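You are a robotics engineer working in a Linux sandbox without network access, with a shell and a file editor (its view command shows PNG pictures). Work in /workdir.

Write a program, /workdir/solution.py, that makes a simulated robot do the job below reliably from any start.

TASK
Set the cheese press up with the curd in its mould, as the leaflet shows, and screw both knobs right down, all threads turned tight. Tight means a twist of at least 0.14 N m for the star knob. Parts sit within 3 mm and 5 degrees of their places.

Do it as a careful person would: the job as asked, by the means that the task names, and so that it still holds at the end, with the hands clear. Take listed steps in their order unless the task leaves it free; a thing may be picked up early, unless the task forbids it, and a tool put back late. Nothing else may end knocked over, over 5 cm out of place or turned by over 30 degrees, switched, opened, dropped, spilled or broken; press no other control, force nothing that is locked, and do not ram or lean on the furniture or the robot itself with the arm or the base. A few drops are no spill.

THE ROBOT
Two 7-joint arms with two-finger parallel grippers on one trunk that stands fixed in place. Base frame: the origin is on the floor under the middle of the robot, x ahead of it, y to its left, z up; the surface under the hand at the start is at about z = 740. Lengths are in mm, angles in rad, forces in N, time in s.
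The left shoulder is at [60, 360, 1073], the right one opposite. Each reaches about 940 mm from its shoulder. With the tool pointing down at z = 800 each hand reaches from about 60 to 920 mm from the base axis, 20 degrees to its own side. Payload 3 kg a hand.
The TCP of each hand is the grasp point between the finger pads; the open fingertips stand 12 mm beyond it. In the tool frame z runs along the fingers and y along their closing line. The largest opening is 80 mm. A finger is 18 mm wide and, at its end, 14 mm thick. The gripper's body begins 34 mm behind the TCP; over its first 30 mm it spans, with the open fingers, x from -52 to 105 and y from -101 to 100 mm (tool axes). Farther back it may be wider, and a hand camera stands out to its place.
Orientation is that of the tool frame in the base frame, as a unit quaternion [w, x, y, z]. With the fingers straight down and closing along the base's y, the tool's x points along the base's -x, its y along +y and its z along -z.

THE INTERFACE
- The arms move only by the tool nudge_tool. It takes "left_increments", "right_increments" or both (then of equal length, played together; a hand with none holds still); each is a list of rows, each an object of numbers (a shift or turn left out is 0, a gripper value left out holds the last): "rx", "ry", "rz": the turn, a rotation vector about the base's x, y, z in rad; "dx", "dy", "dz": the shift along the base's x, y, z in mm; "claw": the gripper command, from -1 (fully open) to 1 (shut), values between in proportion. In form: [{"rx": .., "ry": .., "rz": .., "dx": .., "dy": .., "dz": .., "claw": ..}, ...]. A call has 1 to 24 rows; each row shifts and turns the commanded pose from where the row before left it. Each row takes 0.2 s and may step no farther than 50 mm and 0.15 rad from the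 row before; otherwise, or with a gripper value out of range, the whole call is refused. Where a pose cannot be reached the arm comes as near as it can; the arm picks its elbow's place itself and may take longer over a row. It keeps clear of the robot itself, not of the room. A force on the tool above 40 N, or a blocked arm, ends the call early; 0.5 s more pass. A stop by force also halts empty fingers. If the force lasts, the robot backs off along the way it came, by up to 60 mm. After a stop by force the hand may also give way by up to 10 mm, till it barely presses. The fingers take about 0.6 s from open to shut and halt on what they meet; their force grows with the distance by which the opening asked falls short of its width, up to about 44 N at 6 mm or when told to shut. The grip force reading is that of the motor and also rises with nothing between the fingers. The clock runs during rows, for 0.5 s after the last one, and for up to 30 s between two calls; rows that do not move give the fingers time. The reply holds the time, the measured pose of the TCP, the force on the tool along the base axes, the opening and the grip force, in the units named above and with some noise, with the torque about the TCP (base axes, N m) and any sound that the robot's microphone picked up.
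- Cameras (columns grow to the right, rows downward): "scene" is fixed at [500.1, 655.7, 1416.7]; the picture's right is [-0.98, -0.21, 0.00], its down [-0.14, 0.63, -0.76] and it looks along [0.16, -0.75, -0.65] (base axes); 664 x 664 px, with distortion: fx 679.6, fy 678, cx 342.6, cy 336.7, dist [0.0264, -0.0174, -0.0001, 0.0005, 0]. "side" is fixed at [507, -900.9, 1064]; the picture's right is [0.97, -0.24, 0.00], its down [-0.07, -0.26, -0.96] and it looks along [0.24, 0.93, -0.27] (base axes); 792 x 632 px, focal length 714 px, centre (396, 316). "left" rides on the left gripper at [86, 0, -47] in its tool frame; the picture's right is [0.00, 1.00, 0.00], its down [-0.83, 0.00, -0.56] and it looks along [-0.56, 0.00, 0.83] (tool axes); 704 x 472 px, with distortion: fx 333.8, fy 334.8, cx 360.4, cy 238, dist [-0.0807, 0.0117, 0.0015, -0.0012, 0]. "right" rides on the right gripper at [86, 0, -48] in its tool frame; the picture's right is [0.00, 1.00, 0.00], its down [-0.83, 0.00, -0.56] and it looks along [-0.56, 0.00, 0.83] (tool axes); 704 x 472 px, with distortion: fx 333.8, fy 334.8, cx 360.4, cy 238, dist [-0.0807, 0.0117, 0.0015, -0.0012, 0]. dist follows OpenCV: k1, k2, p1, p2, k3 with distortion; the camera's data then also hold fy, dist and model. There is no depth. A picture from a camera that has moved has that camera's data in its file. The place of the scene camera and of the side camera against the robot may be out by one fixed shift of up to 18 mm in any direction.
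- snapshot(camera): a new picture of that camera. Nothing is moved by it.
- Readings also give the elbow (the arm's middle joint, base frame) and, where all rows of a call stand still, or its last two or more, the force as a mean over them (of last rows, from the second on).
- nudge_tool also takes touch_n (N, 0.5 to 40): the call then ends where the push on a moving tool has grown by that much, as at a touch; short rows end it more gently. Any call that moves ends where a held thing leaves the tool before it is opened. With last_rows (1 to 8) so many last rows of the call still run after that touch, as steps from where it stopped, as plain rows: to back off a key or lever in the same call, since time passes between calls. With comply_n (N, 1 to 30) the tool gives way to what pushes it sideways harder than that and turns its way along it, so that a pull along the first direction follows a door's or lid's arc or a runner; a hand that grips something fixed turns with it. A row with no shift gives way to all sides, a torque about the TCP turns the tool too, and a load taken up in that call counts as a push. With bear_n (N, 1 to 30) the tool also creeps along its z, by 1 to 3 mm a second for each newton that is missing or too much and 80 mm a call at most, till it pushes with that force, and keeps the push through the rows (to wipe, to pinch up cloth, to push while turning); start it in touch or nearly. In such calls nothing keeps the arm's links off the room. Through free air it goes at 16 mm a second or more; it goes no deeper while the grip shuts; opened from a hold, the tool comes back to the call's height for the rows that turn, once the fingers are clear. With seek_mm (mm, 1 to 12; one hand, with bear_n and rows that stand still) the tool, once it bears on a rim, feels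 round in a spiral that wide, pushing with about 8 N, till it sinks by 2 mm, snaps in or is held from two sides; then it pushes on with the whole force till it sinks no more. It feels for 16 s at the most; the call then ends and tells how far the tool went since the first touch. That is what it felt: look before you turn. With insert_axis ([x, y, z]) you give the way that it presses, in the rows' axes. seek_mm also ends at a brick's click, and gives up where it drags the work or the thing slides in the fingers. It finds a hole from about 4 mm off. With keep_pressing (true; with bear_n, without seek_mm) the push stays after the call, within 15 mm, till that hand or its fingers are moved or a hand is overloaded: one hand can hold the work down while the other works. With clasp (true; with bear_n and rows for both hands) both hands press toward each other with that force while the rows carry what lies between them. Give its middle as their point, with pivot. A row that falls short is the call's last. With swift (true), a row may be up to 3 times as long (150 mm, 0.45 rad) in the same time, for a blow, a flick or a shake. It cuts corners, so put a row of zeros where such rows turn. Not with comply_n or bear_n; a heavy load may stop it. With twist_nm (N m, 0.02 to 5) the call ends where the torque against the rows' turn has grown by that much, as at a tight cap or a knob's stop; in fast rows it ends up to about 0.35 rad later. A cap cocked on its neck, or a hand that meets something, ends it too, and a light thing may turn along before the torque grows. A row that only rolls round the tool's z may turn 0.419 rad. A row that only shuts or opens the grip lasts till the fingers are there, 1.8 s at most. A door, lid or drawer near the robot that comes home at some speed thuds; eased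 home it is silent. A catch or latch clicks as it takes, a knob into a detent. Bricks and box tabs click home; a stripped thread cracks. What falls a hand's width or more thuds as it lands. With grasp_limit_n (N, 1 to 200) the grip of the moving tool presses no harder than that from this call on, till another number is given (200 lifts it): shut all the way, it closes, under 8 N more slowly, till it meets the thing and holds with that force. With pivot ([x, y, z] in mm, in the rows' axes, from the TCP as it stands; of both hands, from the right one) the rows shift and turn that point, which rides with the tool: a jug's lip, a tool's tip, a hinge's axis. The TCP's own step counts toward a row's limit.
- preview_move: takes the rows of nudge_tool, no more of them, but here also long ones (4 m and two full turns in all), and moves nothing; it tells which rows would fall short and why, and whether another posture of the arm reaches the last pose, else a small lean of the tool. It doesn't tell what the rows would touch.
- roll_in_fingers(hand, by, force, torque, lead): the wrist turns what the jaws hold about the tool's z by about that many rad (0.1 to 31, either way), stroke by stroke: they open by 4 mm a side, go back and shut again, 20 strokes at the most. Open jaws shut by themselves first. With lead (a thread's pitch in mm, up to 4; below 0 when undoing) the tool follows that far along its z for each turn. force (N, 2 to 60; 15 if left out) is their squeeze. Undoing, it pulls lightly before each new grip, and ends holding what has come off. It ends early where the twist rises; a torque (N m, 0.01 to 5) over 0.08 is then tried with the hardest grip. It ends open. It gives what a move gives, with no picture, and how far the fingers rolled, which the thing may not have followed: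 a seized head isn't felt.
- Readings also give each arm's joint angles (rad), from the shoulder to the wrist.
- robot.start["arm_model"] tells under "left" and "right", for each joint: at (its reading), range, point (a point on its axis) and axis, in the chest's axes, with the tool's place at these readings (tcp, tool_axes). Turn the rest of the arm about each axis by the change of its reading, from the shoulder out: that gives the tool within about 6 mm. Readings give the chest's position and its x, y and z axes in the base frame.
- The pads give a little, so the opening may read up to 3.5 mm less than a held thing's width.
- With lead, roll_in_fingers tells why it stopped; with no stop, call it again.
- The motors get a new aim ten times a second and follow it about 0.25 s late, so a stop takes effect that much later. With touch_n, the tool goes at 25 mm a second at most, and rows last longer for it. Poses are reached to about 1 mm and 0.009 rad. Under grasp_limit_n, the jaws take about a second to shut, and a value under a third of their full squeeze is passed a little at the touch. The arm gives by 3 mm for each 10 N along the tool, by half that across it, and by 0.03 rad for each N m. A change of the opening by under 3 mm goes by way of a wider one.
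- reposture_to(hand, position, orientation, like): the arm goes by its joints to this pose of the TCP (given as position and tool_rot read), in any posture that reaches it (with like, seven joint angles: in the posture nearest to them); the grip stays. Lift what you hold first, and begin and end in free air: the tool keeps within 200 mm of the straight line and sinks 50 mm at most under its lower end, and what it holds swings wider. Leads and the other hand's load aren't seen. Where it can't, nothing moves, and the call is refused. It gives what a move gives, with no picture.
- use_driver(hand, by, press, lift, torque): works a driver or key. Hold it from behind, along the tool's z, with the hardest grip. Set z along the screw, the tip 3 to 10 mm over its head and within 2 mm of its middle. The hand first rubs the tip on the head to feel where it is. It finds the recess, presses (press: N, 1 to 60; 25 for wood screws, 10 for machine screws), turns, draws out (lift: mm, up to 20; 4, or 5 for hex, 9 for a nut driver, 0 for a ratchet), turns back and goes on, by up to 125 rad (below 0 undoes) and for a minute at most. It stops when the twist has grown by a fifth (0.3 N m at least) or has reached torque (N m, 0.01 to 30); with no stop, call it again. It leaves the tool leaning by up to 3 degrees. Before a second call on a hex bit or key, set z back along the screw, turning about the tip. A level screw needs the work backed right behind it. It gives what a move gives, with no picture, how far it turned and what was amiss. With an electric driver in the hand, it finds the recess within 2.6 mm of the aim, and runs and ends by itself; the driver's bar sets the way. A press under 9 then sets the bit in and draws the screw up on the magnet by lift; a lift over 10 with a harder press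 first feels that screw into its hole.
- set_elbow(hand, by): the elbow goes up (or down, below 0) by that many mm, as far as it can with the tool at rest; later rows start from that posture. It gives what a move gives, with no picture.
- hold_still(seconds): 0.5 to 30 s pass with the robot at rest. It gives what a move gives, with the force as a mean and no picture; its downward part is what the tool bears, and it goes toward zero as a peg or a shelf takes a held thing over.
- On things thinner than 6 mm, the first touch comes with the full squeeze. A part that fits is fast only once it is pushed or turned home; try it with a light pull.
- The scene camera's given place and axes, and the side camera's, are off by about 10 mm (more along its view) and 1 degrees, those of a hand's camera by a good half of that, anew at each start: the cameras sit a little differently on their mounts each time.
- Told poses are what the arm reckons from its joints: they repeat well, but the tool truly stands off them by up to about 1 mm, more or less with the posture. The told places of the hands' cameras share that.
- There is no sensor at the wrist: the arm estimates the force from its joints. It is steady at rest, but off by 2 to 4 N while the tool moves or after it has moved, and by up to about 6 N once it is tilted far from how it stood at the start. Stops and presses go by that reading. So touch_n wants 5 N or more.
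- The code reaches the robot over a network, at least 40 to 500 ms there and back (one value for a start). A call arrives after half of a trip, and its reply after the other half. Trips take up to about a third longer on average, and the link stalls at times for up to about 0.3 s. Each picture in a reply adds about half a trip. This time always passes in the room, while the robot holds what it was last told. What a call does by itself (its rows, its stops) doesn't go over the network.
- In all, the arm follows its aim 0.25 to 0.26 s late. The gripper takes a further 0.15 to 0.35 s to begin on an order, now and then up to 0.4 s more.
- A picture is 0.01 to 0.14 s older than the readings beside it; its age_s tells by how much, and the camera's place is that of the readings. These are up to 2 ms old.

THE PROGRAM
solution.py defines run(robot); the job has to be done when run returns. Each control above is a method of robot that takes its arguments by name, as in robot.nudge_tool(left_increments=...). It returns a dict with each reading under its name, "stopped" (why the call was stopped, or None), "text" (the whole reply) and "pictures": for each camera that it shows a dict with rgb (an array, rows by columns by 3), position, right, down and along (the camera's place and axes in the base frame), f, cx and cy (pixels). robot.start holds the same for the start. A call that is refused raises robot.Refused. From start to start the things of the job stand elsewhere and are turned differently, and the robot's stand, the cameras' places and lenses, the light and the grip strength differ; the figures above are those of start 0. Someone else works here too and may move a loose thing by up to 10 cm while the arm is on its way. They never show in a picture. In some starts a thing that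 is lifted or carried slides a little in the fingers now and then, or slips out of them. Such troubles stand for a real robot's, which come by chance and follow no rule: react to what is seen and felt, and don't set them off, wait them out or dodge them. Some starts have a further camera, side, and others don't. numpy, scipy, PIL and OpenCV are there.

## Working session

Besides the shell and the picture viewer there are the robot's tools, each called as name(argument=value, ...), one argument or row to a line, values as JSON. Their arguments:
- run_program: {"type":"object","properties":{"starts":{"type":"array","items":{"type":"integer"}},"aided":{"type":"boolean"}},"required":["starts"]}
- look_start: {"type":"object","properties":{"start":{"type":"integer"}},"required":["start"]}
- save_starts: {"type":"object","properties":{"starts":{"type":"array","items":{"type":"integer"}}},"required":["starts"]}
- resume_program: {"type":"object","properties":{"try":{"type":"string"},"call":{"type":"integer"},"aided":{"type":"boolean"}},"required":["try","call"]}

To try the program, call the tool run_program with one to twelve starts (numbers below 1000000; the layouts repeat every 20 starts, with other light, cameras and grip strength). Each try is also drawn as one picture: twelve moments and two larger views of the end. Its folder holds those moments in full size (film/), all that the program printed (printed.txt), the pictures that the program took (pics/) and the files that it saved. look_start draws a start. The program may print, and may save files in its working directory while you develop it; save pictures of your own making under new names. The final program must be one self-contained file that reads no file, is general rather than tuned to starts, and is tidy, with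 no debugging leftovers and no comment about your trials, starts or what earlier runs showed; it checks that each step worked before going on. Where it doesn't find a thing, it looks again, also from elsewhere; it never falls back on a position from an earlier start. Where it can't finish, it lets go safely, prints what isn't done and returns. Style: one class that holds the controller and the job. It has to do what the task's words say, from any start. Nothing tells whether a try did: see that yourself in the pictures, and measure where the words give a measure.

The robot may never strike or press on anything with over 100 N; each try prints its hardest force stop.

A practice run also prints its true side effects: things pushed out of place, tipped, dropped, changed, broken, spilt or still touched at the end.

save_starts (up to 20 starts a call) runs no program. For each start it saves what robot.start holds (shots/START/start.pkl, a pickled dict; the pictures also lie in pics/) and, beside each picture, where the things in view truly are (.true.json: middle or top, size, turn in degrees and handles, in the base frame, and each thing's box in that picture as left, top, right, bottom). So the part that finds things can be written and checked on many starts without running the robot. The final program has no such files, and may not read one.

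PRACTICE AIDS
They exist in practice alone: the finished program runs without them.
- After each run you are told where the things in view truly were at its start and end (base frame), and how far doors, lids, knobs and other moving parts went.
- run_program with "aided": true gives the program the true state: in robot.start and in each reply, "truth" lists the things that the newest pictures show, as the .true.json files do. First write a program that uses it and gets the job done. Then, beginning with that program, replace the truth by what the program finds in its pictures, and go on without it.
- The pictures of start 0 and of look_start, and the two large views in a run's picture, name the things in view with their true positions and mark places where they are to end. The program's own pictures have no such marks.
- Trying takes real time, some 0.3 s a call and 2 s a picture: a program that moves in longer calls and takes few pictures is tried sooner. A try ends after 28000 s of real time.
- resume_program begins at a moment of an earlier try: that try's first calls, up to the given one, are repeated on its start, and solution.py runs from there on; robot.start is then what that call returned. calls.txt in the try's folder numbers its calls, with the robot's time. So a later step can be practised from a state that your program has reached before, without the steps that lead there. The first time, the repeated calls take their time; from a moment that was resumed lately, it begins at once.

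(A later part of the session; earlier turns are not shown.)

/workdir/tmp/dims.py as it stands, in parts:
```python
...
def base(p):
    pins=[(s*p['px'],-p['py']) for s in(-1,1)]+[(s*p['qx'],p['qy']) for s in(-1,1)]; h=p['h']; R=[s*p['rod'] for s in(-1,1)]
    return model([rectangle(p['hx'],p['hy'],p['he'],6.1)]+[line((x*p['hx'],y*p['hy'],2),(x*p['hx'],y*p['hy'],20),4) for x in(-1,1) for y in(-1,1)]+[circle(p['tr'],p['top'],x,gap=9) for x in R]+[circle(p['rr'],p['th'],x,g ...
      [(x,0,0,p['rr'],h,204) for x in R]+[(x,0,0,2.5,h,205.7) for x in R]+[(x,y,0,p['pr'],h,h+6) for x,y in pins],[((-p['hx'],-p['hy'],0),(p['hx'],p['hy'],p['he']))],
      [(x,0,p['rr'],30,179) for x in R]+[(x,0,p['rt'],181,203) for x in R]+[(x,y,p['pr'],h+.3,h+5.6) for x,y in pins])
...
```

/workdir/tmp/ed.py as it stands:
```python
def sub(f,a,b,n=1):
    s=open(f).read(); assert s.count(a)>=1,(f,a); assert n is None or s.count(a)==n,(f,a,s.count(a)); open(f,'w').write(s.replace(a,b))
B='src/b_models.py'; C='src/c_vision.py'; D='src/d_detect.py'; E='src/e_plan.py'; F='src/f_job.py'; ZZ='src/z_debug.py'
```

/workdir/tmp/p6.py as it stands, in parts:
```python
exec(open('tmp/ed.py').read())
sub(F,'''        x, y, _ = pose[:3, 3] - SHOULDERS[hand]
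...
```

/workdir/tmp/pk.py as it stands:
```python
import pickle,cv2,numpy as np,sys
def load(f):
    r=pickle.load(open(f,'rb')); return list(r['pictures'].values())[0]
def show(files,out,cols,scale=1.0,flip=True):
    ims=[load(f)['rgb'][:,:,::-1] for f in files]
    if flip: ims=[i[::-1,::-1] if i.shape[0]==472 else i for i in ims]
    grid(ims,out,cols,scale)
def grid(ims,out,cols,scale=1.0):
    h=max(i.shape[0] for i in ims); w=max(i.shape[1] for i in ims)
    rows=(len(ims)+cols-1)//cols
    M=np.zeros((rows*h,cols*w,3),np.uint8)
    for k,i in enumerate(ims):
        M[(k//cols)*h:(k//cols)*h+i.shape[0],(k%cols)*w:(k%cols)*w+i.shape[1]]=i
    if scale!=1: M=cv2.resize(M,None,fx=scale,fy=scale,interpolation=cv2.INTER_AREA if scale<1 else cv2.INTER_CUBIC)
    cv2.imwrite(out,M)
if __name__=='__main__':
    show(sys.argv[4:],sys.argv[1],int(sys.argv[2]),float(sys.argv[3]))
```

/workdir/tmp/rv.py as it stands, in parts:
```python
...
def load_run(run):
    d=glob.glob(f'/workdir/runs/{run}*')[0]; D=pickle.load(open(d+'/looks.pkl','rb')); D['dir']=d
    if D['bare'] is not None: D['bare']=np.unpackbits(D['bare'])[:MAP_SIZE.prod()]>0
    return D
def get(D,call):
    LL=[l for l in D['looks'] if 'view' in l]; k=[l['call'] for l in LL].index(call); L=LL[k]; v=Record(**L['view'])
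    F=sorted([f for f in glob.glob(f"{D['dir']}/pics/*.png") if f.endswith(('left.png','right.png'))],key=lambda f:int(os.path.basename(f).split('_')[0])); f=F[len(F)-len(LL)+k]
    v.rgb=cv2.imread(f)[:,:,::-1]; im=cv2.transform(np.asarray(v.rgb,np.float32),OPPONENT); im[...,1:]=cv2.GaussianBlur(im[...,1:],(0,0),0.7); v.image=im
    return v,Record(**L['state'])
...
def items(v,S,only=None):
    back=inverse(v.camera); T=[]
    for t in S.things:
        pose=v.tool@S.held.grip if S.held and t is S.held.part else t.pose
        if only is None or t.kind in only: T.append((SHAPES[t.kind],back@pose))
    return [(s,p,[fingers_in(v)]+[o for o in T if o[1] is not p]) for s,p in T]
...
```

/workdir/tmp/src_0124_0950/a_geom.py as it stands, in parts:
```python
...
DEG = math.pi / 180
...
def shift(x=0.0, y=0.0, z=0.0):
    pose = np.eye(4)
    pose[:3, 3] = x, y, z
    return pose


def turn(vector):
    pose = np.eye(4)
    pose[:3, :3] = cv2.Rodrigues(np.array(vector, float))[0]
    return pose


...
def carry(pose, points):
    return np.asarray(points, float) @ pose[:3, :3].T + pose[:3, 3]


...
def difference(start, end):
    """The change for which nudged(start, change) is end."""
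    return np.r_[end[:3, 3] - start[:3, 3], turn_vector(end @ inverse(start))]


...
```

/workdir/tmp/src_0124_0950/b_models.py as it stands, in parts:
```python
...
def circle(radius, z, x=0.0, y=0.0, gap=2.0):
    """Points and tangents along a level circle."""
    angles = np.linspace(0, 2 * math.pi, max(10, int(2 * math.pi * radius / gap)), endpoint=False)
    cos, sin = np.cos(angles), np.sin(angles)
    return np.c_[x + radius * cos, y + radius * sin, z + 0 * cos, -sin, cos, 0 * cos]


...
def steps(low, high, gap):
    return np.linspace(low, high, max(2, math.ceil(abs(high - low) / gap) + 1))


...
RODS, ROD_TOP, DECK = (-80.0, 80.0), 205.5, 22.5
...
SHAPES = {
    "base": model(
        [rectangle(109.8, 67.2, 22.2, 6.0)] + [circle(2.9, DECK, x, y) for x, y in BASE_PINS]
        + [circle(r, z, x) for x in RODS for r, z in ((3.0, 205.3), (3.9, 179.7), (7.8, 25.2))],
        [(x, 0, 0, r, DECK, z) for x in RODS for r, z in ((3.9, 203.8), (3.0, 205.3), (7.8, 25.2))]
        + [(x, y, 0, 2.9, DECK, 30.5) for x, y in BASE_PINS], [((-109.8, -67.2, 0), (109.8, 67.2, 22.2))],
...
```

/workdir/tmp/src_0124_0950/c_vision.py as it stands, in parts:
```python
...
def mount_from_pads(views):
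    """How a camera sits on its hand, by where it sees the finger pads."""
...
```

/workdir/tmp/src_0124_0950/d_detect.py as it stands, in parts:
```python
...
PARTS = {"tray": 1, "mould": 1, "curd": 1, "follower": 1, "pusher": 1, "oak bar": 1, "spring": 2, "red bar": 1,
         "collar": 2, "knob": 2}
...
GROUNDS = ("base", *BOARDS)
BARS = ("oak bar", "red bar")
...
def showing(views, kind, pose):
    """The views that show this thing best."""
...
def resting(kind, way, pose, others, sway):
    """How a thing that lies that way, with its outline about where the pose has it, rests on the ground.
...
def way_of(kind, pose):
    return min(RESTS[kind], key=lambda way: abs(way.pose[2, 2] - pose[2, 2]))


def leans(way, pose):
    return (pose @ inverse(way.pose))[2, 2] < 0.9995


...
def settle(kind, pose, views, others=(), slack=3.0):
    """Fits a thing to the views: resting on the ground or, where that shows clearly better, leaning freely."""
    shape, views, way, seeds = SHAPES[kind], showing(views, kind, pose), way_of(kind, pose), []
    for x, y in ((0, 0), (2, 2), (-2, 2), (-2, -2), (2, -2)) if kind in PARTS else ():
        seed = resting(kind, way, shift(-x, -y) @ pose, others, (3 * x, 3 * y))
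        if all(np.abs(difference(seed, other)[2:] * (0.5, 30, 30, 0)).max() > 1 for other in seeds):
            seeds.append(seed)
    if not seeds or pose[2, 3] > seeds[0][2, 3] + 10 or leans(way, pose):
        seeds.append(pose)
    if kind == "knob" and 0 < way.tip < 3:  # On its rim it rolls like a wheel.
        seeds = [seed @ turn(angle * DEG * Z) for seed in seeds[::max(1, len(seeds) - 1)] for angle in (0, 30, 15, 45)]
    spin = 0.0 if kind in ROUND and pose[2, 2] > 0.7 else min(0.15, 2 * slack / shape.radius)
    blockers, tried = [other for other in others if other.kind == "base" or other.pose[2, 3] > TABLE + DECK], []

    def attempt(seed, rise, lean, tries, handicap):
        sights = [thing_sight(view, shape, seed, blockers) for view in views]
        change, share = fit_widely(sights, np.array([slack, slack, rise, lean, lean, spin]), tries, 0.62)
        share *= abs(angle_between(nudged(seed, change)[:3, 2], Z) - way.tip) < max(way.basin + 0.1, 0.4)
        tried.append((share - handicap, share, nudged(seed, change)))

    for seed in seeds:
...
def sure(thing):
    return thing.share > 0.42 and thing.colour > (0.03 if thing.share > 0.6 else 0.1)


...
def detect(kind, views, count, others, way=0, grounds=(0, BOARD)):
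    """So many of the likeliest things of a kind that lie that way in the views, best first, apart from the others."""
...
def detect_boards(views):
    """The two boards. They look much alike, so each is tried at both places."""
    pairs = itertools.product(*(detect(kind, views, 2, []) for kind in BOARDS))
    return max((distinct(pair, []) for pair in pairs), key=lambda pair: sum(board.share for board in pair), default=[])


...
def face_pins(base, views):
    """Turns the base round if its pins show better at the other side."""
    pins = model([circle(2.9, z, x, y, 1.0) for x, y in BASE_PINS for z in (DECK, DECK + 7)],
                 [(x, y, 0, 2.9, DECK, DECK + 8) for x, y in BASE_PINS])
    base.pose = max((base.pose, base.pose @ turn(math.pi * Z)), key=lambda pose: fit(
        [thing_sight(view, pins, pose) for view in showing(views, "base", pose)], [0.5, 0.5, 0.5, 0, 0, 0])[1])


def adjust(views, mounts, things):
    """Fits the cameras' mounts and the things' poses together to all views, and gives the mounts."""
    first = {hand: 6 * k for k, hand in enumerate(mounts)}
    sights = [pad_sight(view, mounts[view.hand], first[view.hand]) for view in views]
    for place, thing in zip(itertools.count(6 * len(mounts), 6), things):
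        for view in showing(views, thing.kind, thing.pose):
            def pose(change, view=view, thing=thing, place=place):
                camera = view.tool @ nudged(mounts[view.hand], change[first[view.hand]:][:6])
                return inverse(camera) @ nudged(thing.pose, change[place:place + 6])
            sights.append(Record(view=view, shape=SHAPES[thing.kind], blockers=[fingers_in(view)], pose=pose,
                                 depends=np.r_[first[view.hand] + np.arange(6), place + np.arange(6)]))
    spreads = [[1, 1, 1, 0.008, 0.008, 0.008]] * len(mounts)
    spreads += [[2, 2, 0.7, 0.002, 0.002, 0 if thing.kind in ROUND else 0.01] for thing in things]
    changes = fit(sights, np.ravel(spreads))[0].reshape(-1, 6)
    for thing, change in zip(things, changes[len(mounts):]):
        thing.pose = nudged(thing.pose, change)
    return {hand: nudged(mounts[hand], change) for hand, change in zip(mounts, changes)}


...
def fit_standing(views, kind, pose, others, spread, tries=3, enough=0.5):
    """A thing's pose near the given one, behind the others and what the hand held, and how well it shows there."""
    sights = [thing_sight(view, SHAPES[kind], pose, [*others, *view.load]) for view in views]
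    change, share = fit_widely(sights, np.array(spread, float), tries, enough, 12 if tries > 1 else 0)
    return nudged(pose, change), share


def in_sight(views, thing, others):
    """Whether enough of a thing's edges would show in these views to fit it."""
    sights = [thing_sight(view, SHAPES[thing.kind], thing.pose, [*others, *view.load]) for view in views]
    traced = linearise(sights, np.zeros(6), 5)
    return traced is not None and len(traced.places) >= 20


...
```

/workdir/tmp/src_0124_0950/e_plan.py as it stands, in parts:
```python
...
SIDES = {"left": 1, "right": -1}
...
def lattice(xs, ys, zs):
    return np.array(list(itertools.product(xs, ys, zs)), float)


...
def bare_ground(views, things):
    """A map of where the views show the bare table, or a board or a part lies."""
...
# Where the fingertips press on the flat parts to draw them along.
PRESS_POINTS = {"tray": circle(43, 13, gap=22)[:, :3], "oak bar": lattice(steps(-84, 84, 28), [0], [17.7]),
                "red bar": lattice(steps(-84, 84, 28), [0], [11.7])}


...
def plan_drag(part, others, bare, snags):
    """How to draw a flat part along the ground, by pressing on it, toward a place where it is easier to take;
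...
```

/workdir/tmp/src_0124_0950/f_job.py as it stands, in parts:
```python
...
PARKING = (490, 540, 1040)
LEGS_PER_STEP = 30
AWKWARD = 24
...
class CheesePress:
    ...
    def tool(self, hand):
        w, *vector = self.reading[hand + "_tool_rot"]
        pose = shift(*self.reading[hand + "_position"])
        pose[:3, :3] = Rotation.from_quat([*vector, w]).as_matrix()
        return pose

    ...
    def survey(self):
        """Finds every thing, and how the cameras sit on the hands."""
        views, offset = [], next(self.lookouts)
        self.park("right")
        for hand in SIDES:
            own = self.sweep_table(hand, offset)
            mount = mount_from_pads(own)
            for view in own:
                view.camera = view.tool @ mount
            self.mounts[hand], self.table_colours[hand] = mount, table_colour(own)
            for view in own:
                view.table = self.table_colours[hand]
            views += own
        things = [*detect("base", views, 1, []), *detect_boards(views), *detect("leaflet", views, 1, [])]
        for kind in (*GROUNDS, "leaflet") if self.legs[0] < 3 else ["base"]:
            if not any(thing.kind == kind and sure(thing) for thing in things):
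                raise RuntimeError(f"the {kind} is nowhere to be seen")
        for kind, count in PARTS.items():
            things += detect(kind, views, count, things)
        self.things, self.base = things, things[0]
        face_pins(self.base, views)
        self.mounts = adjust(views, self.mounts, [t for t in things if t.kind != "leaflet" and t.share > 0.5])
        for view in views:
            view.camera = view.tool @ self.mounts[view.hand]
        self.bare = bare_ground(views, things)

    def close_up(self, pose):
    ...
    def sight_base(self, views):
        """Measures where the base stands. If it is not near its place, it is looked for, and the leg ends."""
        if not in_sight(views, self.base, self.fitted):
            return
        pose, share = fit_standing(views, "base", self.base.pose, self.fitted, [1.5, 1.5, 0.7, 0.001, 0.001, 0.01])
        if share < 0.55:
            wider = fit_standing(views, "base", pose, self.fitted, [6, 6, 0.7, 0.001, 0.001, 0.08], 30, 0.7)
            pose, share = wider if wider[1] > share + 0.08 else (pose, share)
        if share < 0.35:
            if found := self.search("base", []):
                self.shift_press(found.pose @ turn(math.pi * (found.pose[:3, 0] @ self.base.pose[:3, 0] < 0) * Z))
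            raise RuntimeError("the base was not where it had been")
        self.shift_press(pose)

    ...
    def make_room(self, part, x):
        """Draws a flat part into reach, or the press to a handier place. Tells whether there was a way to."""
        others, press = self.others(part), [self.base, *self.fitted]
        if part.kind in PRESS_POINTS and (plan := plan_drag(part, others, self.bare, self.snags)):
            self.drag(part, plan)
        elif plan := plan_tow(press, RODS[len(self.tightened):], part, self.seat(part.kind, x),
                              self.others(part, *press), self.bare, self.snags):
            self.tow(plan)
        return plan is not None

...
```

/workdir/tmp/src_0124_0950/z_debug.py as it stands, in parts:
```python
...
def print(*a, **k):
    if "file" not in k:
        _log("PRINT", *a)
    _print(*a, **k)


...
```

```bash
cd /workdir && ls runs/027_start141 | head; sed -n '424,433p' runs/027_start141/calls.txt | cut -c1-400; grep -h -B1 -A3 "shut w [5-9]\.[0-9] " runs/027_start*/log.txt runs/026_start*/log.txt | grep -E "short|fit_standing base|!" | cut -c1-130 | head -70
```

```text
bare.png
calls.txt
film
film.png
log.txt
looks.pkl
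pics
printed.txt
solution.py
424 702.6 s nudge_tool
425 703.8 s nudge_tool
426 709.2 s nudge_tool
427 711.5 s nudge_tool
428 713.1 s nudge_tool
429 714.9 s nudge_tool
430 716.0 s hold_still
431 716.2 s snapshot
432 718.7 s nudge_tool
433 721.7 s nudge_tool
[429]   short left [-6.6  1.1 -9.8][ 0.3  1.  -0. ] goal [586.1  54.  998.5] stretch [533.13] roll [-0.14] q [0.309, 0.253, 0.234,
[431]     fit_standing base n1 0.34 [ 1.67 -0.42  0.42][0.  0.  0.2]
[431]     fit_standing base n1 0.47 [  4.58 -10.97  -1.18][-0.  -0.  -4.8]
[249]   ! nudge_tool stopped in row 13 (right hand): the held thing left the tool; the commanded pose is now the measured one [] [
[251]   short right [ 1.4 -1.9  0.2][ 0. -0.  0.] goal [723.1 -39.  999.1] stretch [642.19] roll [0.46] q [0.328, 0.613, 0.171, 1.
[253]     fit_standing base n1 0.13 [-1.54 -0.68 -0.17][ 0.  -0.  -0.1]
[265]   short right [-6.  -4.4 -6.9][-0.6  0.4  0.3] goal [681.   63.1 995.4] stretch [672.47] roll [0.02] q [0.401, 0.726, 0.29, 
[267]     fit_standing base n1 0.30 [ 2.08  1.07 -0.57][-0.  -0.   0.7]
[267]     fit_standing base n1 0.72 [21.39 -0.89 -0.32][-0.  -0.   9.2]
[238]   short right [-6.  -2.3 -8.5][-0.3  1.   0. ] goal [ 594.  -134.6  998.3] stretch [504.84] roll [0.68] q [0.26, 0.168, 0.14
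[240]     fit_standing base n1 0.35 [ 0.25  2.99 -0.37][-0.  -0.  -0.6]
[240]     fit_standing base n1 0.50 [ 8.18 -9.45  0.02][-0. -0. -9.]
[49]   short right [-5.1 -2.8 -9.4][-0.4  1.2  0. ] goal [558.4 -49.7 997.4] stretch [510.51] roll [0.24] q [0.361, 0.192, 0.202, 
[51]     fit_standing base n1 0.33 [ 0.76  1.59 -1.06][-0.  -0.   0.1]
[51]     fit_standing base n1 0.83 [17.36 -7.16 -0.03][-0.   0.1 -9.7]
[261]   short right [ 0.3 -1.  -5.8][-0.3 -0.6 -0. ] goal [494.2  -3.1 994.1] stretch [491.34] roll [-0.32] q [0.583, 0.136, 0.106
[263]     fit_standing base n1 0.40 [-3.93  1.93  0.77][-0.  -0.  -0.3]
[263]     fit_standing base n1 0.77 [ 5.05  8.94 -0.79][-0.   0.1  7.1]
[274]   short right [-6.6  2.1 -7.5][1.  0.6 0.5] goal [ 605.  -122.2  994.6] stretch [521.68] roll [0.13] q [0.463, 0.213, -0.047
[276]     fit_standing base n1 0.22 [-0.24 -0.61 -0.3 ][ 0.  -0.  -0.4]
[276]     fit_standing base n1 0.36 [15.57 -6.84 -0.43][0.  0.  3.8]
[75]   short left [-2.9 -2.2 -8. ][0.4 0.2 0. ] goal [657.9 106.7 996.1] stretch [552.37] roll [-0.18] q [0.127, 0.344, 0.298, 1.8
[77]     fit_standing base n1 0.34 [ 3.93  2.21 -0.09][-0.  0. -0.]
[77]     fit_standing base n1 0.79 [ 9.54 -6.29 -0.78][-0.   0.  -3.6]
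[89]   short left [  0.6   0.7 -12.6][0.1 0.1 0. ] goal [ 848.3  188.1 1002. ] stretch [687.01] roll [0.24] q [0.145, 0.834, 0.127
[91]     fit_standing base n1 0.60 [-4.53 -0.86  0.26][-0.  -0.   0.5]
[125]   short left [-5.6  1.6 -8.7][0.4 0.9 0. ] goal [655.  223.5 997.6] stretch [533.96] roll [-0.41] q [-0.065, 0.264, 0.307, 1
[127]     fit_standing base n1 0.41 [ 2.92 -1.36 -0.66][-0.  -0.  -0.8]
[127]     fit_standing base n1 0.81 [ 2.45 -9.02  0.05][ 0.   0.  -4.6]
[48]   short right [-0.5  0.1 -3. ][-0.2 -0.3 -0.1] goal [573.5  30.1 991. ] stretch [570.81] roll [-0.13] q [0.408, 0.38, 0.269, 
[50]     fit_standing base n1 0.82 [-1.84 -1.33  0.12][-0.  -0.1 -0.2]
[67]     fit_standing base n1 0.83 [2.44 3.23 0.14][-0.  -0.  -2.4]
[106]     fit_standing base n1 0.83 [ 0.31 -1.82 -0.87][ 0.  -0.  -1.4]
[338]   short left [-6.5  2.8 -8.9][ 0.4  1.3 -0.4] goal [593.7   0.  996.7] stretch [544.93] roll [0.45] q [0.524, 0.304, 0.084, 
[340]     fit_standing base n1 0.28 [0.84 2.78 0.05][-0.   0.  -0.2]
[340]     fit_standing base n1 0.78 [ 8.33  6.41 -0.11][ 0.  -0.  12.7]
[401]   short right [-6.9  2.3 -5.1][-0.3  0.7  0. ] goal [579.6   7.3 992.8] stretch [560.55] roll [0.08] q [0.41, 0.342, 0.234, 
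[403]     fit_standing base n1 0.51 [-1.16 -2.84 -0.35][-0.1  0.  -0.9]
[403]     fit_standing base n1 0.75 [ 0.22 -5.24 -0.09][-0.1 -0.  -3.7]
[359]   short right [ 6.  -3.8 -0.7][ 0.1 -0.1 -0.5] goal [605.3  -5.6 988.5] stretch [575.61] roll [-0.04] q [0.325, 0.408, 0.272
[361]     fit_standing base n1 0.37 [-1.91 -2.4   0.51][ 0.1  0.  -1.5]
[361]     fit_standing base n1 0.72 [-7.75  2.5   0.37][-0.   0.  -1.3]
[375]     fit_standing base n1 0.57 [ 2.07  1.25 -0.6 ][0.  0.  0.4]
[271]   short right [-4.7 -3.7 -7.3][-0.3  0.9 -0.6] goal [ 592.  -134.8  995.6] stretch [503.43] roll [0.68] q [0.244, 0.166, 0.1
[273]     fit_standing base n1 0.26 [ 0.07 -2.35  0.77][-0.  -0.   0.6]
[273]     fit_standing base n1 0.76 [14.77 -3.77 -0.95][-0.  -0.  -9.4]
[61]   short left [ -3.6  -2.7 -10.2][-0.3  0.4 -0.4] goal [620.8 115.7 999.1] stretch [517.22] roll [-0.35] q [0.049, 0.239, 0.37
[63]     fit_standing base n1 0.39 [3.69 1.82 0.57][-0.   0.   0.6]
[63]     fit_standing base n1 0.82 [ 7.01 -6.82 -1.  ][-0.   0.  -6.2]
[74]   short left [  0.6   0.3 -10.7][ 0.5  0.3 -0.1] goal [ 825.4  194.6 1000. ] stretch [665.88] roll [-0.48] q [0.005, 0.752, 0
[76]     fit_standing base n1 0.52 [-3.61  1.3   0.05][0.  0.  0.9]
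[76]     fit_standing base n1 0.54 [-0.96  1.76  0.28][-0.   0.  -1.2]
[110]   short left [-0.2  0.1 -2.4][-0.  0.  0.] goal [656.9 231.8 990.6] stretch [536.17] roll [0.04] q [-0.026, 0.278, 0.251, 1.
[112]     fit_standing base n1 0.83 [-0.94 -3.2  -1.08][-0.1  0.  -1.7]
[52]   short left [-3.4 -0.5 -8.2][-0.6  0.7 -0. ] goal [709.  165.5 996.4] stretch [581.33] roll [0.39] q [0.25, 0.41, 0.059, 1.7
[54]     fit_standing base n1 0.28 [ 0.07 -0.49 -0.62][ 0.   0.  -0.6]
[54]     fit_standing base n1 0.39 [ 9.01 -3.85  0.08][0.  0.  3.4]
[71]   short left [ 1.3  3.4 -2.5][-1.6  1.   0.5] goal [577.8 108.3 989.5] stretch [502.11] roll [-0.12] q [0.232, 0.178, 0.222, 
[73]     fit_standing base n1 0.41 [-0.93  3.29  1.34][ 0.1 -0.  -1.8]
[73]     fit_standing base n1 0.44 [0.03 0.22 0.74][ 0.1 -0.1 -0.1]
[85]   short left [ 1.3 -1.3 -3.8][-0.3  0.4  0. ] goal [591.4 255.8 993.4] stretch [470.16] roll [-0.54] q [0.058, 0.084, 0.14, 2
[87]     fit_standing base n1 0.31 [ 0.62 -0.54  0.18][0.  0.  0.4]
[87]     fit_standing base n1 0.58 [-5.21 -2.86  2.3 ][-0.  -0.  -8.6]
[266]   short right [-3.4 -5.2 -7.7][-0.8  0.7  0.1] goal [ 682.7 -134.   995.4] stretch [585.08] roll [0.17] q [0.367, 0.407, -0.
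[268]     fit_standing base n1 0.35 [-1.02  3.51  0.36][-0.  0. -1.]
[268]     fit_standing base n1 0.71 [ 9.98 -0.78 -0.74][-0.1  0.  -3.4]
[281]     fit_standing base n1 0.73 [ 3.03 -0.58 -0.16][-0.1  0.  -1.4]
[292]   short right [-3.3 -4.8 -6. ][-0.3  0.9  0. ] goal [ 630.3 -118.3  992.3] stretch [541.7] roll [0.06] q [0.368, 0.283, 0.03
[294]     fit_standing base n1 0.50 [3.07 4.62 0.61][-0.  -0.   0.5]
[294]     fit_standing base n1 0.73 [ 3.14 -2.28 -0.67][-0.   0.  -2.6]
```

```bash
cd /workdir && export OMP_NUM_THREADS=1 && cat tmp/dev.py | head -30 && cat > tmp/sb.py <<'E'
from rv import *
import time,re
cases=[]
for f in sorted(glob.glob('runs/02[67]_start*/log.txt')):
    L=open(f).read().split('\n')
    for i,l in enumerate(L[:-1]):
        m=re.match(r'\[(\d+)\]\s+fit_standing base n1 (\d\.\d+) (.*)',l); n=re.match(r'\[(\d+)\]\s+fit_standing base n1 (\d\.\d+) (.*)',L[i+1])
        if m and n and m.group(1)==n.group(1): cases.append((f[5:17],int(m.group(1)),float(m.group(2)),float(n.group(2))))
for run,call,a,b in cases:
    if '135' in run: continue
    D=load_run(run); v,S=get(D,call); out=[]
    pose,share=fit_standing([v],'base',S.base.pose,S.fitted,[1.5,1.5,0.7,0.001,0.001,0.01])
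    for spread,tries in (([8,8,0.7,0.001,0.001,0.1],80),([10,10,0.7,0.001,0.001,0.12],120)):
        t=time.time(); p,s=fit_standing([v],'base',pose,S.fitted,spread,tries,0.66); d=difference(S.base.pose,p)
        out.append(f'{s:.2f} {d[:2].round(1)} {d[5]/DEG:.1f} {time.time()-t:.1f}s')
    print(run,call,a,b,' | '.join(out),flush=True)
E
python3 tmp/sb.py
```

```text
import sys,glob,pickle,os
sys.path.insert(0,'/workdir/tmp')
from pk import grid
for _f in sorted(glob.glob('/workdir/src/[a-y]_*.py')): exec(compile(open(_f).read(),_f,'exec'))
np.set_printoptions(suppress=True,precision=3,linewidth=200)
if 'CAMERA_MOUNT' not in globals():
    CAMERA_MOUNT=shift(86,0,-47.5); CAMERA_MOUNT[:3,:3]=Rotation.from_matrix(np.array([[0,1,0],[-0.8269,0,-0.5624],[-0.5624,0,0.8269]]).T).as_matrix()
def loadv(f):
    r=pickle.load(open(f,'rb')); h,p=list(r['pictures'].items())[0]; st=r['read']
    v=make_view(h,p,st[h+'_position'],st[h+'_grip_width']); v.rgb=p['rgb']; v.f=f; v.told=np.array(p['position']); return v
def overlay(v,items,size=360,pad=12,box=None,gamma=0.75,raw=False):
    U=[]
    for shape,pose,bl in items:
        t=trace(v,shape,pose,bl,3)
        if t is not None:
            ok=(t.strength*np.exp(-0.5*(t.places/0.8)**2)).max(1); U.append(np.c_[t.pixels,ok])
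    U=np.vstack(U) if U else np.array([[352,236,0.]])
    if box is None:
        lo=U[:,:2].min(0)-pad; hi=U[:,:2].max(0)+pad; c=(lo+hi)/2; s=(hi-lo).max()
    else: c=np.array(box[:2],float); s=box[2]
    k=size/s; A=np.array([[-k,0,size/2+k*c[0]],[0,-k,size/2+k*c[1]]])
    im=cv2.warpAffine((255*(v.rgb[:,:,::-1]/255.)**gamma).astype(np.uint8),A,(size,size),flags=cv2.INTER_CUBIC)
    if not raw:
      for x,y,o in U:
        q=A@[x,y,1]; cv2.circle(im,(int(q[0]*16),int(q[1]*16)),14,(0,255,0) if o>0.4 else (255,0,255),-1,cv2.LINE_AA,4)
    return im
def truth(s):
    import json
    th={}
    for c in ['left','right','scene','side']:
026_start121 403 0.51 0.75 0.75 [-0.9 -8.1] -4.6 0.0s | 0.75 [-0.9 -8.1] -4.6 0.0s
026_start124 361 0.37 0.72 0.73 [-9.6  0.1] -2.8 0.0s | 0.73 [-9.6  0.1] -2.8 0.0s
026_start124 420 0.26 0.73 0.73 [  1.8 -10.9] 8.0 0.0s | 0.73 [  1.8 -10.9] 8.1 0.0s
026_start126 273 0.26 0.76 0.76 [14.9 -6.1] -8.8 0.7s | 0.76 [14.9 -6.1] -8.8 0.6s
026_start134 63 0.39 0.82 0.82 [10.7 -5. ] -5.6 0.0s | 0.82 [10.7 -5. ] -5.6 0.0s
026_start134 76 0.52 0.54 0.53 [-4.6  3. ] -0.3 1.9s | 0.54 [-4.6  3.1] -0.3 2.8s
026_start134 82 0.32 0.35 0.35 [-2.8  3.5] -3.4 2.6s | 0.35 [-2.8  3.5] -3.3 3.8s
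026_start137 268 0.35 0.71 0.71 [9.  2.7] -4.4 0.0s | 0.71 [9.  2.7] -4.4 0.0s
026_start137 294 0.5 0.73 0.73 [6.2 2.3] -2.1 0.0s | 0.73 [6.2 2.3] -2.1 0.0s
027_start141 431 0.34 0.47 0.52 [  1.7 -25. ] -14.9 2.6s | 0.75 [  0.9 -29. ] -17.6 3.3s
027_start141 452 0.32 0.38 0.56 [ -5.5 -16.3] -12.9 2.9s | 0.57 [ -3.9 -16.7] -12.7 3.9s
027_start144 253 0.13 0.69 0.69 [  8.9 -16.3] -4.3 0.3s | 0.69 [  8.9 -16.3] -4.3 0.3s
027_start144 267 0.3 0.72 0.72 [23.5  0.2] 9.8 0.1s | 0.72 [23.5  0.2] 9.8 0.1s
027_start146 240 0.35 0.5 0.78 [11.3 -9.8] -12.3 1.7s | 0.78 [11.3 -9.8] -12.3 0.6s
027_start146 283 0.44 0.72 0.72 [ 3.1 -3.2] -2.8 0.0s | 0.72 [ 3.1 -3.2] -2.8 0.0s
027_start148 51 0.33 0.83 0.82 [18.1 -5.6] -9.6 0.5s | 0.83 [18.1 -5.6] -9.6 0.1s
027_start149 263 0.4 0.77 0.77 [ 1.1 10.9] 6.8 0.0s | 0.77 [ 1.1 10.9] 6.8 0.0s
027_start149 276 0.22 0.36 0.45 [22.6 -5. ] 2.1 2.5s | 0.50 [26.3 -0.5] -2.2 3.7s
027_start149 354 0.24 0.73 0.73 [12.7 14.4] -7.2 0.4s | 0.73 [12.7 14.3] -7.2 0.4s
027_start154 77 0.34 0.79 0.79 [13.5 -4.1] -3.6 0.0s | 0.79 [13.5 -4.1] -3.6 0.0s
027_start154 97 0.29 0.31 0.41 [-7.1 13.3] -11.1 2.3s | 0.81 [-7.  17.5] -13.9 0.7s
027_start154 127 0.41 0.81 0.81 [  5.4 -10.4] -5.4 0.0s | 0.81 [  5.4 -10.4] -5.4 0.0s
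027_start155 140 0.54 0.61 0.66 [0.7 1.4] 0.0 0.5s | 0.67 [0.7 1.4] 0.0 0.9s
027_start157 340 0.28 0.78 0.78 [9.2 9.2] 12.4 0.2s | 0.78 [9.2 9.2] 12.4 0.2s
```

```bash
cd /workdir && export OMP_NUM_THREADS=1 && python3 - <<'E'
exec(open('tmp/ed.py').read())
sub(D,'''def in_sight(views, thing, others):''','''def fit_base(views, pose, fitted):
    """The base's pose and how well it shows there: close to the given one, or else pushed or swung about a rod."""
    close = fit_standing(views, "base", pose, fitted, [1.5, 1.5, 0.7, 0.001, 0.001, 0.01])
    fits = [(close[1] + 0.08, close)]
    for angle, x in itertools.product((0, 7, -7, 14, -14, 21, -21), RODS) if close[1] < 0.55 else ():
        swung = pose @ shift(x) @ turn(angle * DEG * Z) @ shift(-x)
        wider = fit_standing(views, "base", swung, fitted, [6, 6, 0.7, 0.001, 0.001, 0.06], 12, 0.68)
        fits.append((wider[1], wider))
        if wider[1] > 0.68:
            break
    return max(fits, key=lambda entry: entry[0])[1]


def in_sight(views, thing, others):''')
sub(F,'''        pose, share = fit_standing(views, "base", self.base.pose, self.fitted, [1.5, 1.5, 0.7, 0.001, 0.001, 0.01])
        if share < 0.55:
            wider = fit_standing(views, "base", pose, self.fitted, [6, 6, 0.7, 0.001, 0.001, 0.08], 30, 0.7)
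            pose, share = wider if wider[1] > share + 0.08 else (pose, share)
        if share < 0.35:
''','''        pose, share = fit_base(views, self.base.pose, self.fitted)
        if share < 0.47:
''')
s=open('tmp/sb.py').read()
s=s[:s.index("    pose,share=")]+'''    t=time.time(); p,s=fit_base([v],S.base.pose,S.fitted); d=difference(S.base.pose,p)
    print(run,call,a,b,f'{s:.2f} {d[:2].round(1)} {d[5]/DEG:.1f} {time.time()-t:.1f}s',flush=True)
'''
open('tmp/sb.py','w').write(s)
E
python3 tmp/sb.py; grep -A22 '^\[76\]' runs/026_start134/log.txt | cut -c1-150
```

```text
026_start121 403 0.51 0.75 0.75 [-1. -8.] -4.6 0.1s
026_start124 361 0.37 0.72 0.73 [-9.6  0.1] -2.8 0.2s
026_start124 420 0.26 0.73 0.73 [  1.8 -10.9] 8.0 0.2s
026_start126 273 0.26 0.76 0.76 [14.9 -6.1] -8.7 2.6s
026_start134 63 0.39 0.82 0.82 [10.7 -5. ] -5.6 0.1s
026_start134 76 0.52 0.54 0.84 [-11.   37.6] -25.8 3.9s
026_start134 82 0.32 0.35 0.78 [-7.7 35.5] -26.8 4.9s
026_start137 268 0.35 0.71 0.71 [9.  2.7] -4.4 0.2s
026_start137 294 0.5 0.73 0.73 [6.2 2.4] -2.1 0.1s
027_start141 431 0.34 0.47 0.74 [  0.9 -29. ] -17.6 3.9s
027_start141 452 0.32 0.38 0.57 [ -3.9 -16.7] -12.7 6.4s
027_start144 253 0.13 0.69 0.69 [  8.9 -16.3] -4.3 0.4s
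027_start144 267 0.3 0.72 0.71 [23.4  0.1] 9.8 1.2s
027_start146 240 0.35 0.5 0.78 [11.3 -9.7] -12.3 2.6s
027_start146 283 0.44 0.72 0.72 [ 3.2 -3.1] -2.8 0.1s
027_start148 51 0.33 0.83 0.82 [18.1 -5.6] -9.6 1.8s
027_start149 263 0.4 0.77 0.77 [ 1.1 10.9] 6.8 0.2s
027_start149 276 0.22 0.36 0.81 [32.1  4.4] -7.5 4.0s
027_start149 354 0.24 0.73 0.74 [12.7 14.3] -7.2 2.2s
027_start154 77 0.34 0.79 0.79 [13.5 -4.1] -3.6 0.1s
027_start154 97 0.29 0.31 0.81 [-7.  17.6] -13.9 3.3s
027_start154 127 0.41 0.81 0.81 [  5.3 -10.3] -5.4 0.1s
027_start155 140 0.54 0.61 0.66 [0.7 1.4] -0.0 3.8s
027_start157 340 0.28 0.78 0.78 [9.2 9.2] 12.4 0.3s
[76]     fit_standing base n1 0.52 [-3.61  1.3   0.05][0.  0.  0.9]
[76]     fit_standing base n1 0.54 [-0.96  1.76  0.28][-0.   0.  -1.2]
[76] == ('tray', 0) held=False t=195.7 cpu=102
[76]   gather
[76]     plan_clearing None
[76]     plan_tow left 80.0 cost 0.0 [17.23 70.47  0.  ][  0.    0.  -28.7]
[76]   tow
[82]     fit_standing base n1 0.32 [-1.32 -0.47 -0.02][ 0.   0.  -0.3]
[82]     fit_standing base n1 0.35 [-1.49  3.97 -0.36][ 0.   0.  -3.1]
[82]   search base
[99]     settle base n4 [741.4 198.4 740.5] h-2.1 t0.2 0.73 0.65
[99]     sure base [741.4 198.4 740.5] h-2.1 t0.2 0.73 0.65 True
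[99]     detect_anyhow base n4 [741.4 198.4 740.5] h-2.1 t0.2 0.73 0.65
[99]     sure base [741.4 198.4 740.5] h-2.1 t0.2 0.73 0.65 True
[99] PRINT Setback: the base was not where it had been
[99] == ('tray', 0) held=False t=235.1 cpu=111
[99]   gather
[99]     plan_clearing None
[99]     plan_tow left 80.0 cost 0.0 [-5.29 18.76  0.  ][ 0.   0.  -7.9]
[99]   tow
[105]     fit_standing base n1 0.79 [0.47 0.76 0.04][-0.1  0.1 -0. ]
[105]     fit_rod_tops 0.80 [-0.58  0.2   0.84][-0. -0. -0.]
[105]     fit_rod_tops 0.80 [-0.21  0.98  0.98][-0.  0. -0.]
[107]     shut w 7.6 g 21.3
[110]   short left [-0.2  0.1 -2.4][-0.  0.  0.] goal [656.9 231.8 990.6] stretch [536.17] roll [0.04] q [-0.026, 0.278, 0.251, 1.936, -0.08, 0.935, 0
[112]     fit_standing base n1 0.83 [-0.94 -3.2  -1.08][-0.1  0.  -1.7]
[112] == ('tray', 0) held=False t=265.2 cpu=116
[112]   gather
[112]     plan_clearing collar left [ 690.  -140.   747.7] h0.0 t0.0
```

```bash
cd /workdir && export OMP_NUM_THREADS=1 && python3 - <<'E'
exec(open('tmp/ed.py').read())
sub(D,"(0, 7, -7, 14, -14, 21, -21), RODS) if close[1] < 0.55","(0, 7, -7, 14, -14, 21, -21, 28, -28), RODS) if close[1] < 0.6")
# survey in two passes
sub(F,'''        things = [*detect("base", views, 1, []), *detect_boards(views), *detect("leaflet", views, 1, [])]
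        for kind in (*GROUNDS, "leaflet") if self.legs[0] < 3 else ["base"]:
            if not any(thing.kind == kind and sure(thing) for thing in things):
                raise RuntimeError(f"the {kind} is nowhere to be seen")
        for kind, count in PARTS.items():
            things += detect(kind, views, count, things)
        self.things, self.base = things, things[0]
        face_pins(self.base, views)
        self.mounts = adjust(views, self.mounts, [t for t in things if t.kind != "leaflet" and t.share > 0.5])
        for view in views:
            view.camera = view.tool @ self.mounts[view.hand]
        self.bare = bare_ground(views, things)
''','''        for _ in range(2):  # What is found the first time sets the cameras right for the second.
            things = detect_all(views)
            self.mounts = adjust(views, self.mounts, [t for t in things if t.kind != "leaflet" and t.share > 0.5])
            for view in views:
                view.camera = view.tool @ self.mounts[view.hand]
        for kind in (*GROUNDS, "leaflet") if self.legs[0] < 3 else ["base"]:
            if not any(thing.kind == kind and sure(thing) for thing in things):
                raise RuntimeError(f"the {kind} is nowhere to be seen")
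        self.things, self.base, self.bare = things, things[0], bare_ground(views, things)
''')
sub(D,'''def adjust(views, mounts, things):''','''def detect_all(views):
    """The base, the boards, the leaflet and the parts that stand the right way up."""
    things = detect("base", views, 1, [])
    for base in things:
        face_pins(base, views)
    things += detect_boards(views) + detect("leaflet", views, 1, [])
    for kind, count in PARTS.items():
        things += detect(kind, views, count, things)
    return things


def adjust(views, mounts, things):''')
sub(D,'''    shape, views, way, seeds = SHAPES[kind], showing(views, kind, pose), way_of(kind, pose), []
    for x, y in ((0, 0), (2, 2), (-2, 2), (-2, -2), (2, -2)) if kind in PARTS else ():
        seed = resting(kind, way, shift(-x, -y) @ pose, others, (3 * x, 3 * y))
        if all(np.abs(difference(seed, other)[2:] * (0.5, 30, 30, 0)).max() > 1 for other in seeds):
            seeds.append(seed)
    if not seeds or pose[2, 3] > seeds[0][2, 3] + 10 or leans(way, pose):
        seeds.append(pose)
''','''    shape, views, way, seeds = SHAPES[kind], showing(views, kind, pose), way_of(kind, pose), []

    def novel(seed):
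        return all(np.abs(difference(seed, other)[2:] * (0.5, 30, 30, 0)).max() > 1 for other in seeds)

    for x, y in ((0, 0), (2, 2), (-2, 2), (-2, -2), (2, -2)) if kind in PARTS else ():
        if novel(seed := resting(kind, way, shift(-x, -y) @ pose, others, (3 * x, 3 * y))):
            seeds.append(seed)
    if novel(pose) or leans(way, pose):
        seeds.append(pose)
''')
sub(E,'''PRESS_POINTS = {"tray": circle(43, 13, gap=22)[:, :3], "oak bar": lattice(steps(-84, 84, 28), [0], [17.7]),
                "red bar": lattice(steps(-84, 84, 28), [0], [11.7])}''','''PRESS_POINTS = {"tray": circle(43, 13, gap=22)[:, :3],
                **{kind: lattice(steps(-84, 84, 28), [0], [SHAPES[kind].height]) for kind in BARS},
                **{kind: lattice([0], [0], [SHAPES[kind].height]) for kind in ("follower", "collar", "knob")}}''')
sub(F,"LEGS_PER_STEP = 30","LEGS_PER_STEP = 44")
E
cat tmp/boards.py | head -40; cat tmp/boards2.py; cat tmp/sim.py; cat tmp/mkres.py
```

```text
from rv import *
import time
def survey_views(run):
    D=load_run(run); calls=[l['call'] for l in D['looks'] if 'view' in l][:8]
    S=[Record(**l['state']) for l in D['looks'] if l['state']['base'] is not None][0]
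    V=[get(D,c)[0] for c in calls]
    for v in V: v.camera=v.tool@S.mounts[v.hand]; v.table=S.table_colours[v.hand]
    return V,S
if __name__=='__main__':
  for run in sys.argv[1:]:
    V,S=survey_views(run)
    t0=time.time(); R=detect_boards(V); b=detect('base',V,1,[])
    print(run,'%.1fs'%(time.time()-t0),[(t.kind,t.pose[:2,3].round().tolist(),round(heading(t.pose)/DEG,1),round(t.share,2)) for t in b+R],flush=True)
from boards import *
import json
truth={}
for s in range(20):
    for c in ['left','right','scene','side']:
        try: d=json.load(open(f'shots/{s}/pics/000_{c}.true.json'))
        except Exception: continue
        for t in d['things']:
            if 'board' in t['name']: truth[s,'peg board' if 'spring' in t['name'] else 'square board']=np.array(t['centre'][:2])
for run in sys.argv[1:]:
    V,S=survey_views(run); s=int(run.split('start')[1])%20
    t0=time.time(); R=detect_boards(V); b=detect('base',V,1,[]); L=detect('leaflet',V,1,[])
    print(run,'%.0fs'%(time.time()-t0),[(t.kind[:3],round(float(np.linalg.norm(t.pose[:2,3]-truth.get((s,t.kind),t.pose[:2,3]))),1),round(t.share,2)) for t in R],round(float(np.linalg.norm((b[0].pose-S.base.pose)[:2,3])),1),L[0].pose[:3,3].round(),round(L[0].share,2),flush=True)
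from plan1 import *
class Sim(CheesePress):
    def __init__(s,O,bare):
        super().__init__(Record(start={},Refused=KeyError)); s.things=list(O); s.bare=bare; s.base=[t for t in O if t.kind=='base'][0]; s.out=[]; s.stuck=False
    def take(s,part,plan):
        g=inverse(part.pose)@plan.tool
        s.out.append(f"{part.kind[:3]}:{plan.hand[0].upper()}{plan.cost:.0f}"+(f"@{plan.spot[0,3]:.0f},{plan.spot[1,3]:.0f}" if plan.spot is not None else ''))
        if plan.spot is not None: part.pose=plan.spot; return
        k,x=STEPS[len(s.fitted)]; part.pose=s.seat(k,x); s.fitted.append(part)
    def screw_down(s,knob,x): s.tightened.append(knob)
    def drag(s,bar,plan):
        s.out.append(f"DRAG{plan.path[-1][:2,3].round()}"); bar.pose=resting(bar.kind,RESTS[bar.kind][0],plan.path[-1]@bar.pose,s.things,(0,0))
    def tow(s,plan):
        s.shift_press(plan.path[-1]@s.base.pose); s.out.append(f"TOW>{s.base.pose[:2,3].round()}{heading(s.base.pose)/DEG:.0f}")
    def forget(s,part):
        s.out.append('STUCK-'+part.kind); s.stuck=True; s.legs[s.progress()]=999
    def clear_away(s): pass
def sim(O,bare):
    import io
    s=Sim(O,bare)
    with contextlib.redirect_stdout(io.StringIO()): s.run()
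    return len(s.tightened)==2,' '.join(o for o in s.out if '@' in o or ':' not in o or int(o.split(':')[1][1:])>9)
if __name__=='__main__':
  for s in [int(a) for a in sys.argv[1:]]:
    t0=time.time(); ok,o=sim(*world(s)); print(s,'OK' if ok else 'BAD','%.0fs'%(time.time()-t0),o,flush=True)
# mkres.py RUN CALL [RUN CALL ...] [stop=N] -> tmp/e12.py : resumes the job with the state of the leg that began at CALL
from rv import *
import base64,zlib
A=[a for a in sys.argv[1:] if '=' not in a]; opt=dict(a.split('=') for a in sys.argv[1:] if '=' in a); states={}
for run,call in zip(A[::2],map(int,A[1::2])):
    D=load_run(run); L=[l for l in D['looks'] if 'view' not in l and l['call']==call][-1]
    t=float([l for l in open(D['dir']+'/calls.txt') if l.startswith(f'{call} ')][0].split()[1])
    L['state'].pop('legs'); states[t]=(L['state'],np.packbits(D['bare']))
blob=base64.b64encode(zlib.compress(pickle.dumps(states))).decode()
open('tmp/e12.py','w').write('''

def _main(job):
    states = pickle.loads(zlib.decompress(base64.b64decode("%s")))
    state, bare = states[min(states, key=lambda t: abs(t - job.reading["time"]))]
    vars(job).update(state)
    job.bare = np.unpackbits(bare)[:MAP_SIZE.prod()] > 0
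    job.legs[job.progress()] = LEGS_PER_STEP - %d
    for k in range(job.progress() + %d, 16):
        job.legs[k] = 99
    job.run()
''' % (blob,int(opt.get('legs',14)),int(opt.get('steps',1))))
```

```bash
cd /workdir && export OMP_NUM_THREADS=1 && python3 - <<'E'
exec(open('tmp/ed.py').read())
sub(F,'''        if part.kind in PRESS_POINTS and (plan := plan_drag(part, others, self.bare, self.snags)):''','''        flat = part.kind in PRESS_POINTS and not way_of(part.kind, part.pose).tip
        if flat and (plan := plan_drag(part, others, self.bare, self.snags)):''')
E
cat > tmp/surv.py <<'E'
from rv import *
import time,json
def truths(s):
    T={}
    for c in ['left','right','scene','side']:
        try: d=json.load(open(f'shots/{s}/pics/000_{c}.true.json'))
        except Exception: continue
        for t in d['things']: T[t['name']]=t
    return T
for run in sys.argv[1:]:
    D=load_run(run); calls=[l['call'] for l in D['looks'] if 'view' in l][:8]
    S=[Record(**l['state']) for l in D['looks'] if l['state']['base'] is not None][0]
    V=[get(D,c)[0] for c in calls]; mounts={}; t0=time.time()
    for h in SIDES:
        own=[v for v in V if v.hand==h]; mounts[h]=mount_from_pads(own)
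        for v in own: v.camera=v.tool@mounts[h]; v.table=S.table_colours[h]
    T=truths(int(run.split('start')[1])%20); C=np.array([t['centre'] for t in T.values()])
    for k in range(2):
        things=detect_all(V); mounts=adjust(V,mounts,[t for t in things if t.kind!='leaflet' and t.share>0.5])
        for v in V: v.camera=v.tool@mounts[v.hand]
        err=[(t.kind[:3],round(float(np.linalg.norm(C[:,:2]-carry(t.pose,SHAPES[t.kind].height/2*Z)[:2],axis=1).min()),1),round(t.share,2)) for t in things if t.kind not in('leaflet','tray')]
        print(run,k,len(things),'%.0fs'%(time.time()-t0),'mean share %.3f'%np.mean([e[2] for e in err]),[e for e in err if e[1]>2.5 or e[2]<0.5],flush=True)
E
(python3 tmp/surv.py 027_start156 027_start155 027_start149 027_start154 026_start135 > tmp/surv1.txt 2>&1 &) ; python3 tmp/sim.py $(seq 0 19) > tmp/simD.txt 2>&1; cat tmp/surv1.txt; diff <(sed 's/ [0-9]*s / /' tmp/simC.txt) <(sed 's/ [0-9]*s / /' tmp/simD.txt)
```

```text
027_start156 0 17 57s mean share 0.534 [('peg', 49.2, 0.47), ('cur', 2.0, 0.47), ('fol', 1.9, 0.46), ('spr', 78.7, 0.59), ('col', 54.1, 0.49), ('col', 3.0, 0.47), ('kno', 93.9, 0.46)]
027_start156 1 17 88s mean share 0.812 [('spr', 78.5, 0.84), ('col', 53.0, 0.8), ('kno', 92.7, 0.8)]
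027_start155 0 17 30s mean share 0.755 [('spr', 36.0, 0.78), ('col', 126.2, 0.71), ('kno', 128.2, 0.74)]
027_start155 1 17 60s mean share 0.804 [('spr', 36.0, 0.85), ('col', 126.2, 0.81), ('kno', 128.2, 0.79)]
027_start149 0 17 32s mean share 0.735 [('spr', 56.3, 0.75), ('col', 161.8, 0.8), ('kno', 69.7, 0.7)]
027_start149 1 17 64s mean share 0.778 [('spr', 56.3, 0.78), ('col', 161.8, 0.83), ('kno', 69.7, 0.77)]
027_start154 0 17 31s mean share 0.644 [('spr', 69.2, 0.57), ('col', 147.9, 0.6), ('kno', 106.6, 0.65)]
027_start154 1 17 62s mean share 0.783 [('spr', 69.1, 0.79), ('col', 147.9, 0.8), ('kno', 106.6, 0.8)]
026_start135 0 17 30s mean share 0.699 [('spr', 36.0, 0.72), ('col', 125.9, 0.67), ('kno', 128.2, 0.7)]
```

```bash
cd /workdir; grep -n -E "==|PRINT|plan_|search" runs/027_start154/log.txt | cut -c1-150 | tail -60 | head -50; cat tmp/surv1.txt | tail -2
```

```text
294:[369] == ('oak bar', 0) held=False t=652.9 cpu=150
295:[369]     plan_move oak bar left cost 4.4 lean 12 open 49 spot None
302:[386] == ('oak bar', 0) held=True t=686.5 cpu=152
320:[405] == ('spring', -80.0) held=False t=714.7 cpu=154
321:[405]     plan_move spring left cost 1.1 lean 6 open 35.6 spot None
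328:[419] == ('spring', -80.0) held=True t=732.6 cpu=156
343:[436] == ('spring', 80.0) held=False t=762.0 cpu=158
344:[436]     plan_move spring right cost 4.2 lean 24 open 35.6 spot None
348:[449] PRINT Setback: the spring is not where it was
349:[449] == ('spring', 80.0) held=False t=786.6 cpu=160
350:[449]   search spring
378:[475] == ('spring', 80.0) held=False t=831.8 cpu=170
379:[475]     plan_move spring right cost 4.1 lean 24 open 35.6 spot None
386:[489] == ('spring', 80.0) held=True t=856.8 cpu=172
400:[505] == ('red bar', 0) held=False t=884.9 cpu=174
401:[505]     plan_move red bar left cost 0.0 lean -0 open 54 spot None
408:[523] == ('red bar', 0) held=True t=917.2 cpu=175
436:[553] == ('collar', -80.0) held=False t=960.4 cpu=179
437:[553]     plan_move collar left cost inf lean -24 open 42 spot None
438:[553]     plan_tow None
439:[553]     plan_clearing None
440:[553] PRINT Setback: the collar is not where it was
441:[553] == ('collar', -80.0) held=False t=960.4 cpu=195
442:[553]   search collar
468:[578] == ('collar', -80.0) held=False t=1014.0 cpu=204
469:[578]     plan_move collar left cost inf lean -24 open 42 spot None
470:[578]     plan_tow None
471:[578]     plan_clearing None
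472:[578] PRINT Setback: the collar is not where it was
473:[578] == ('collar', -80.0) held=False t=1014.0 cpu=220
474:[578]   search collar
500:[602] == ('collar', -80.0) held=False t=1069.8 cpu=230
501:[602]     plan_move collar left cost inf lean -24 open 42 spot None
502:[602]     plan_tow None
503:[602]     plan_clearing None
504:[602] PRINT Setback: the collar is not where it was
505:[602] == ('collar', -80.0) held=False t=1069.8 cpu=247
506:[602]   search collar
535:[626] == ('collar', -80.0) held=False t=1127.2 cpu=258
536:[626]     plan_move collar left cost inf lean -24 open 42 spot None
537:[626]     plan_tow None
538:[626]     plan_clearing None
539:[626] PRINT Setback: the collar is not where it was
540:[626] == ('collar', -80.0) held=False t=1127.2 cpu=277
541:[626]   search collar
568:[650] == ('collar', -80.0) held=False t=1185.1 cpu=288
569:[650]     plan_move collar left cost inf lean -24 open 42 spot None
570:[650]     plan_tow None
571:[650]     plan_clearing None
572:[650] PRINT Setback: the collar is not where it was
027_start154 1 17 62s mean share 0.783 [('spr', 69.1, 0.79), ('col', 147.9, 0.8), ('kno', 106.6, 0.8)]
026_start135 0 17 30s mean share 0.699 [('spr', 36.0, 0.72), ('col', 125.9, 0.67), ('kno', 128.2, 0.7)]
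```

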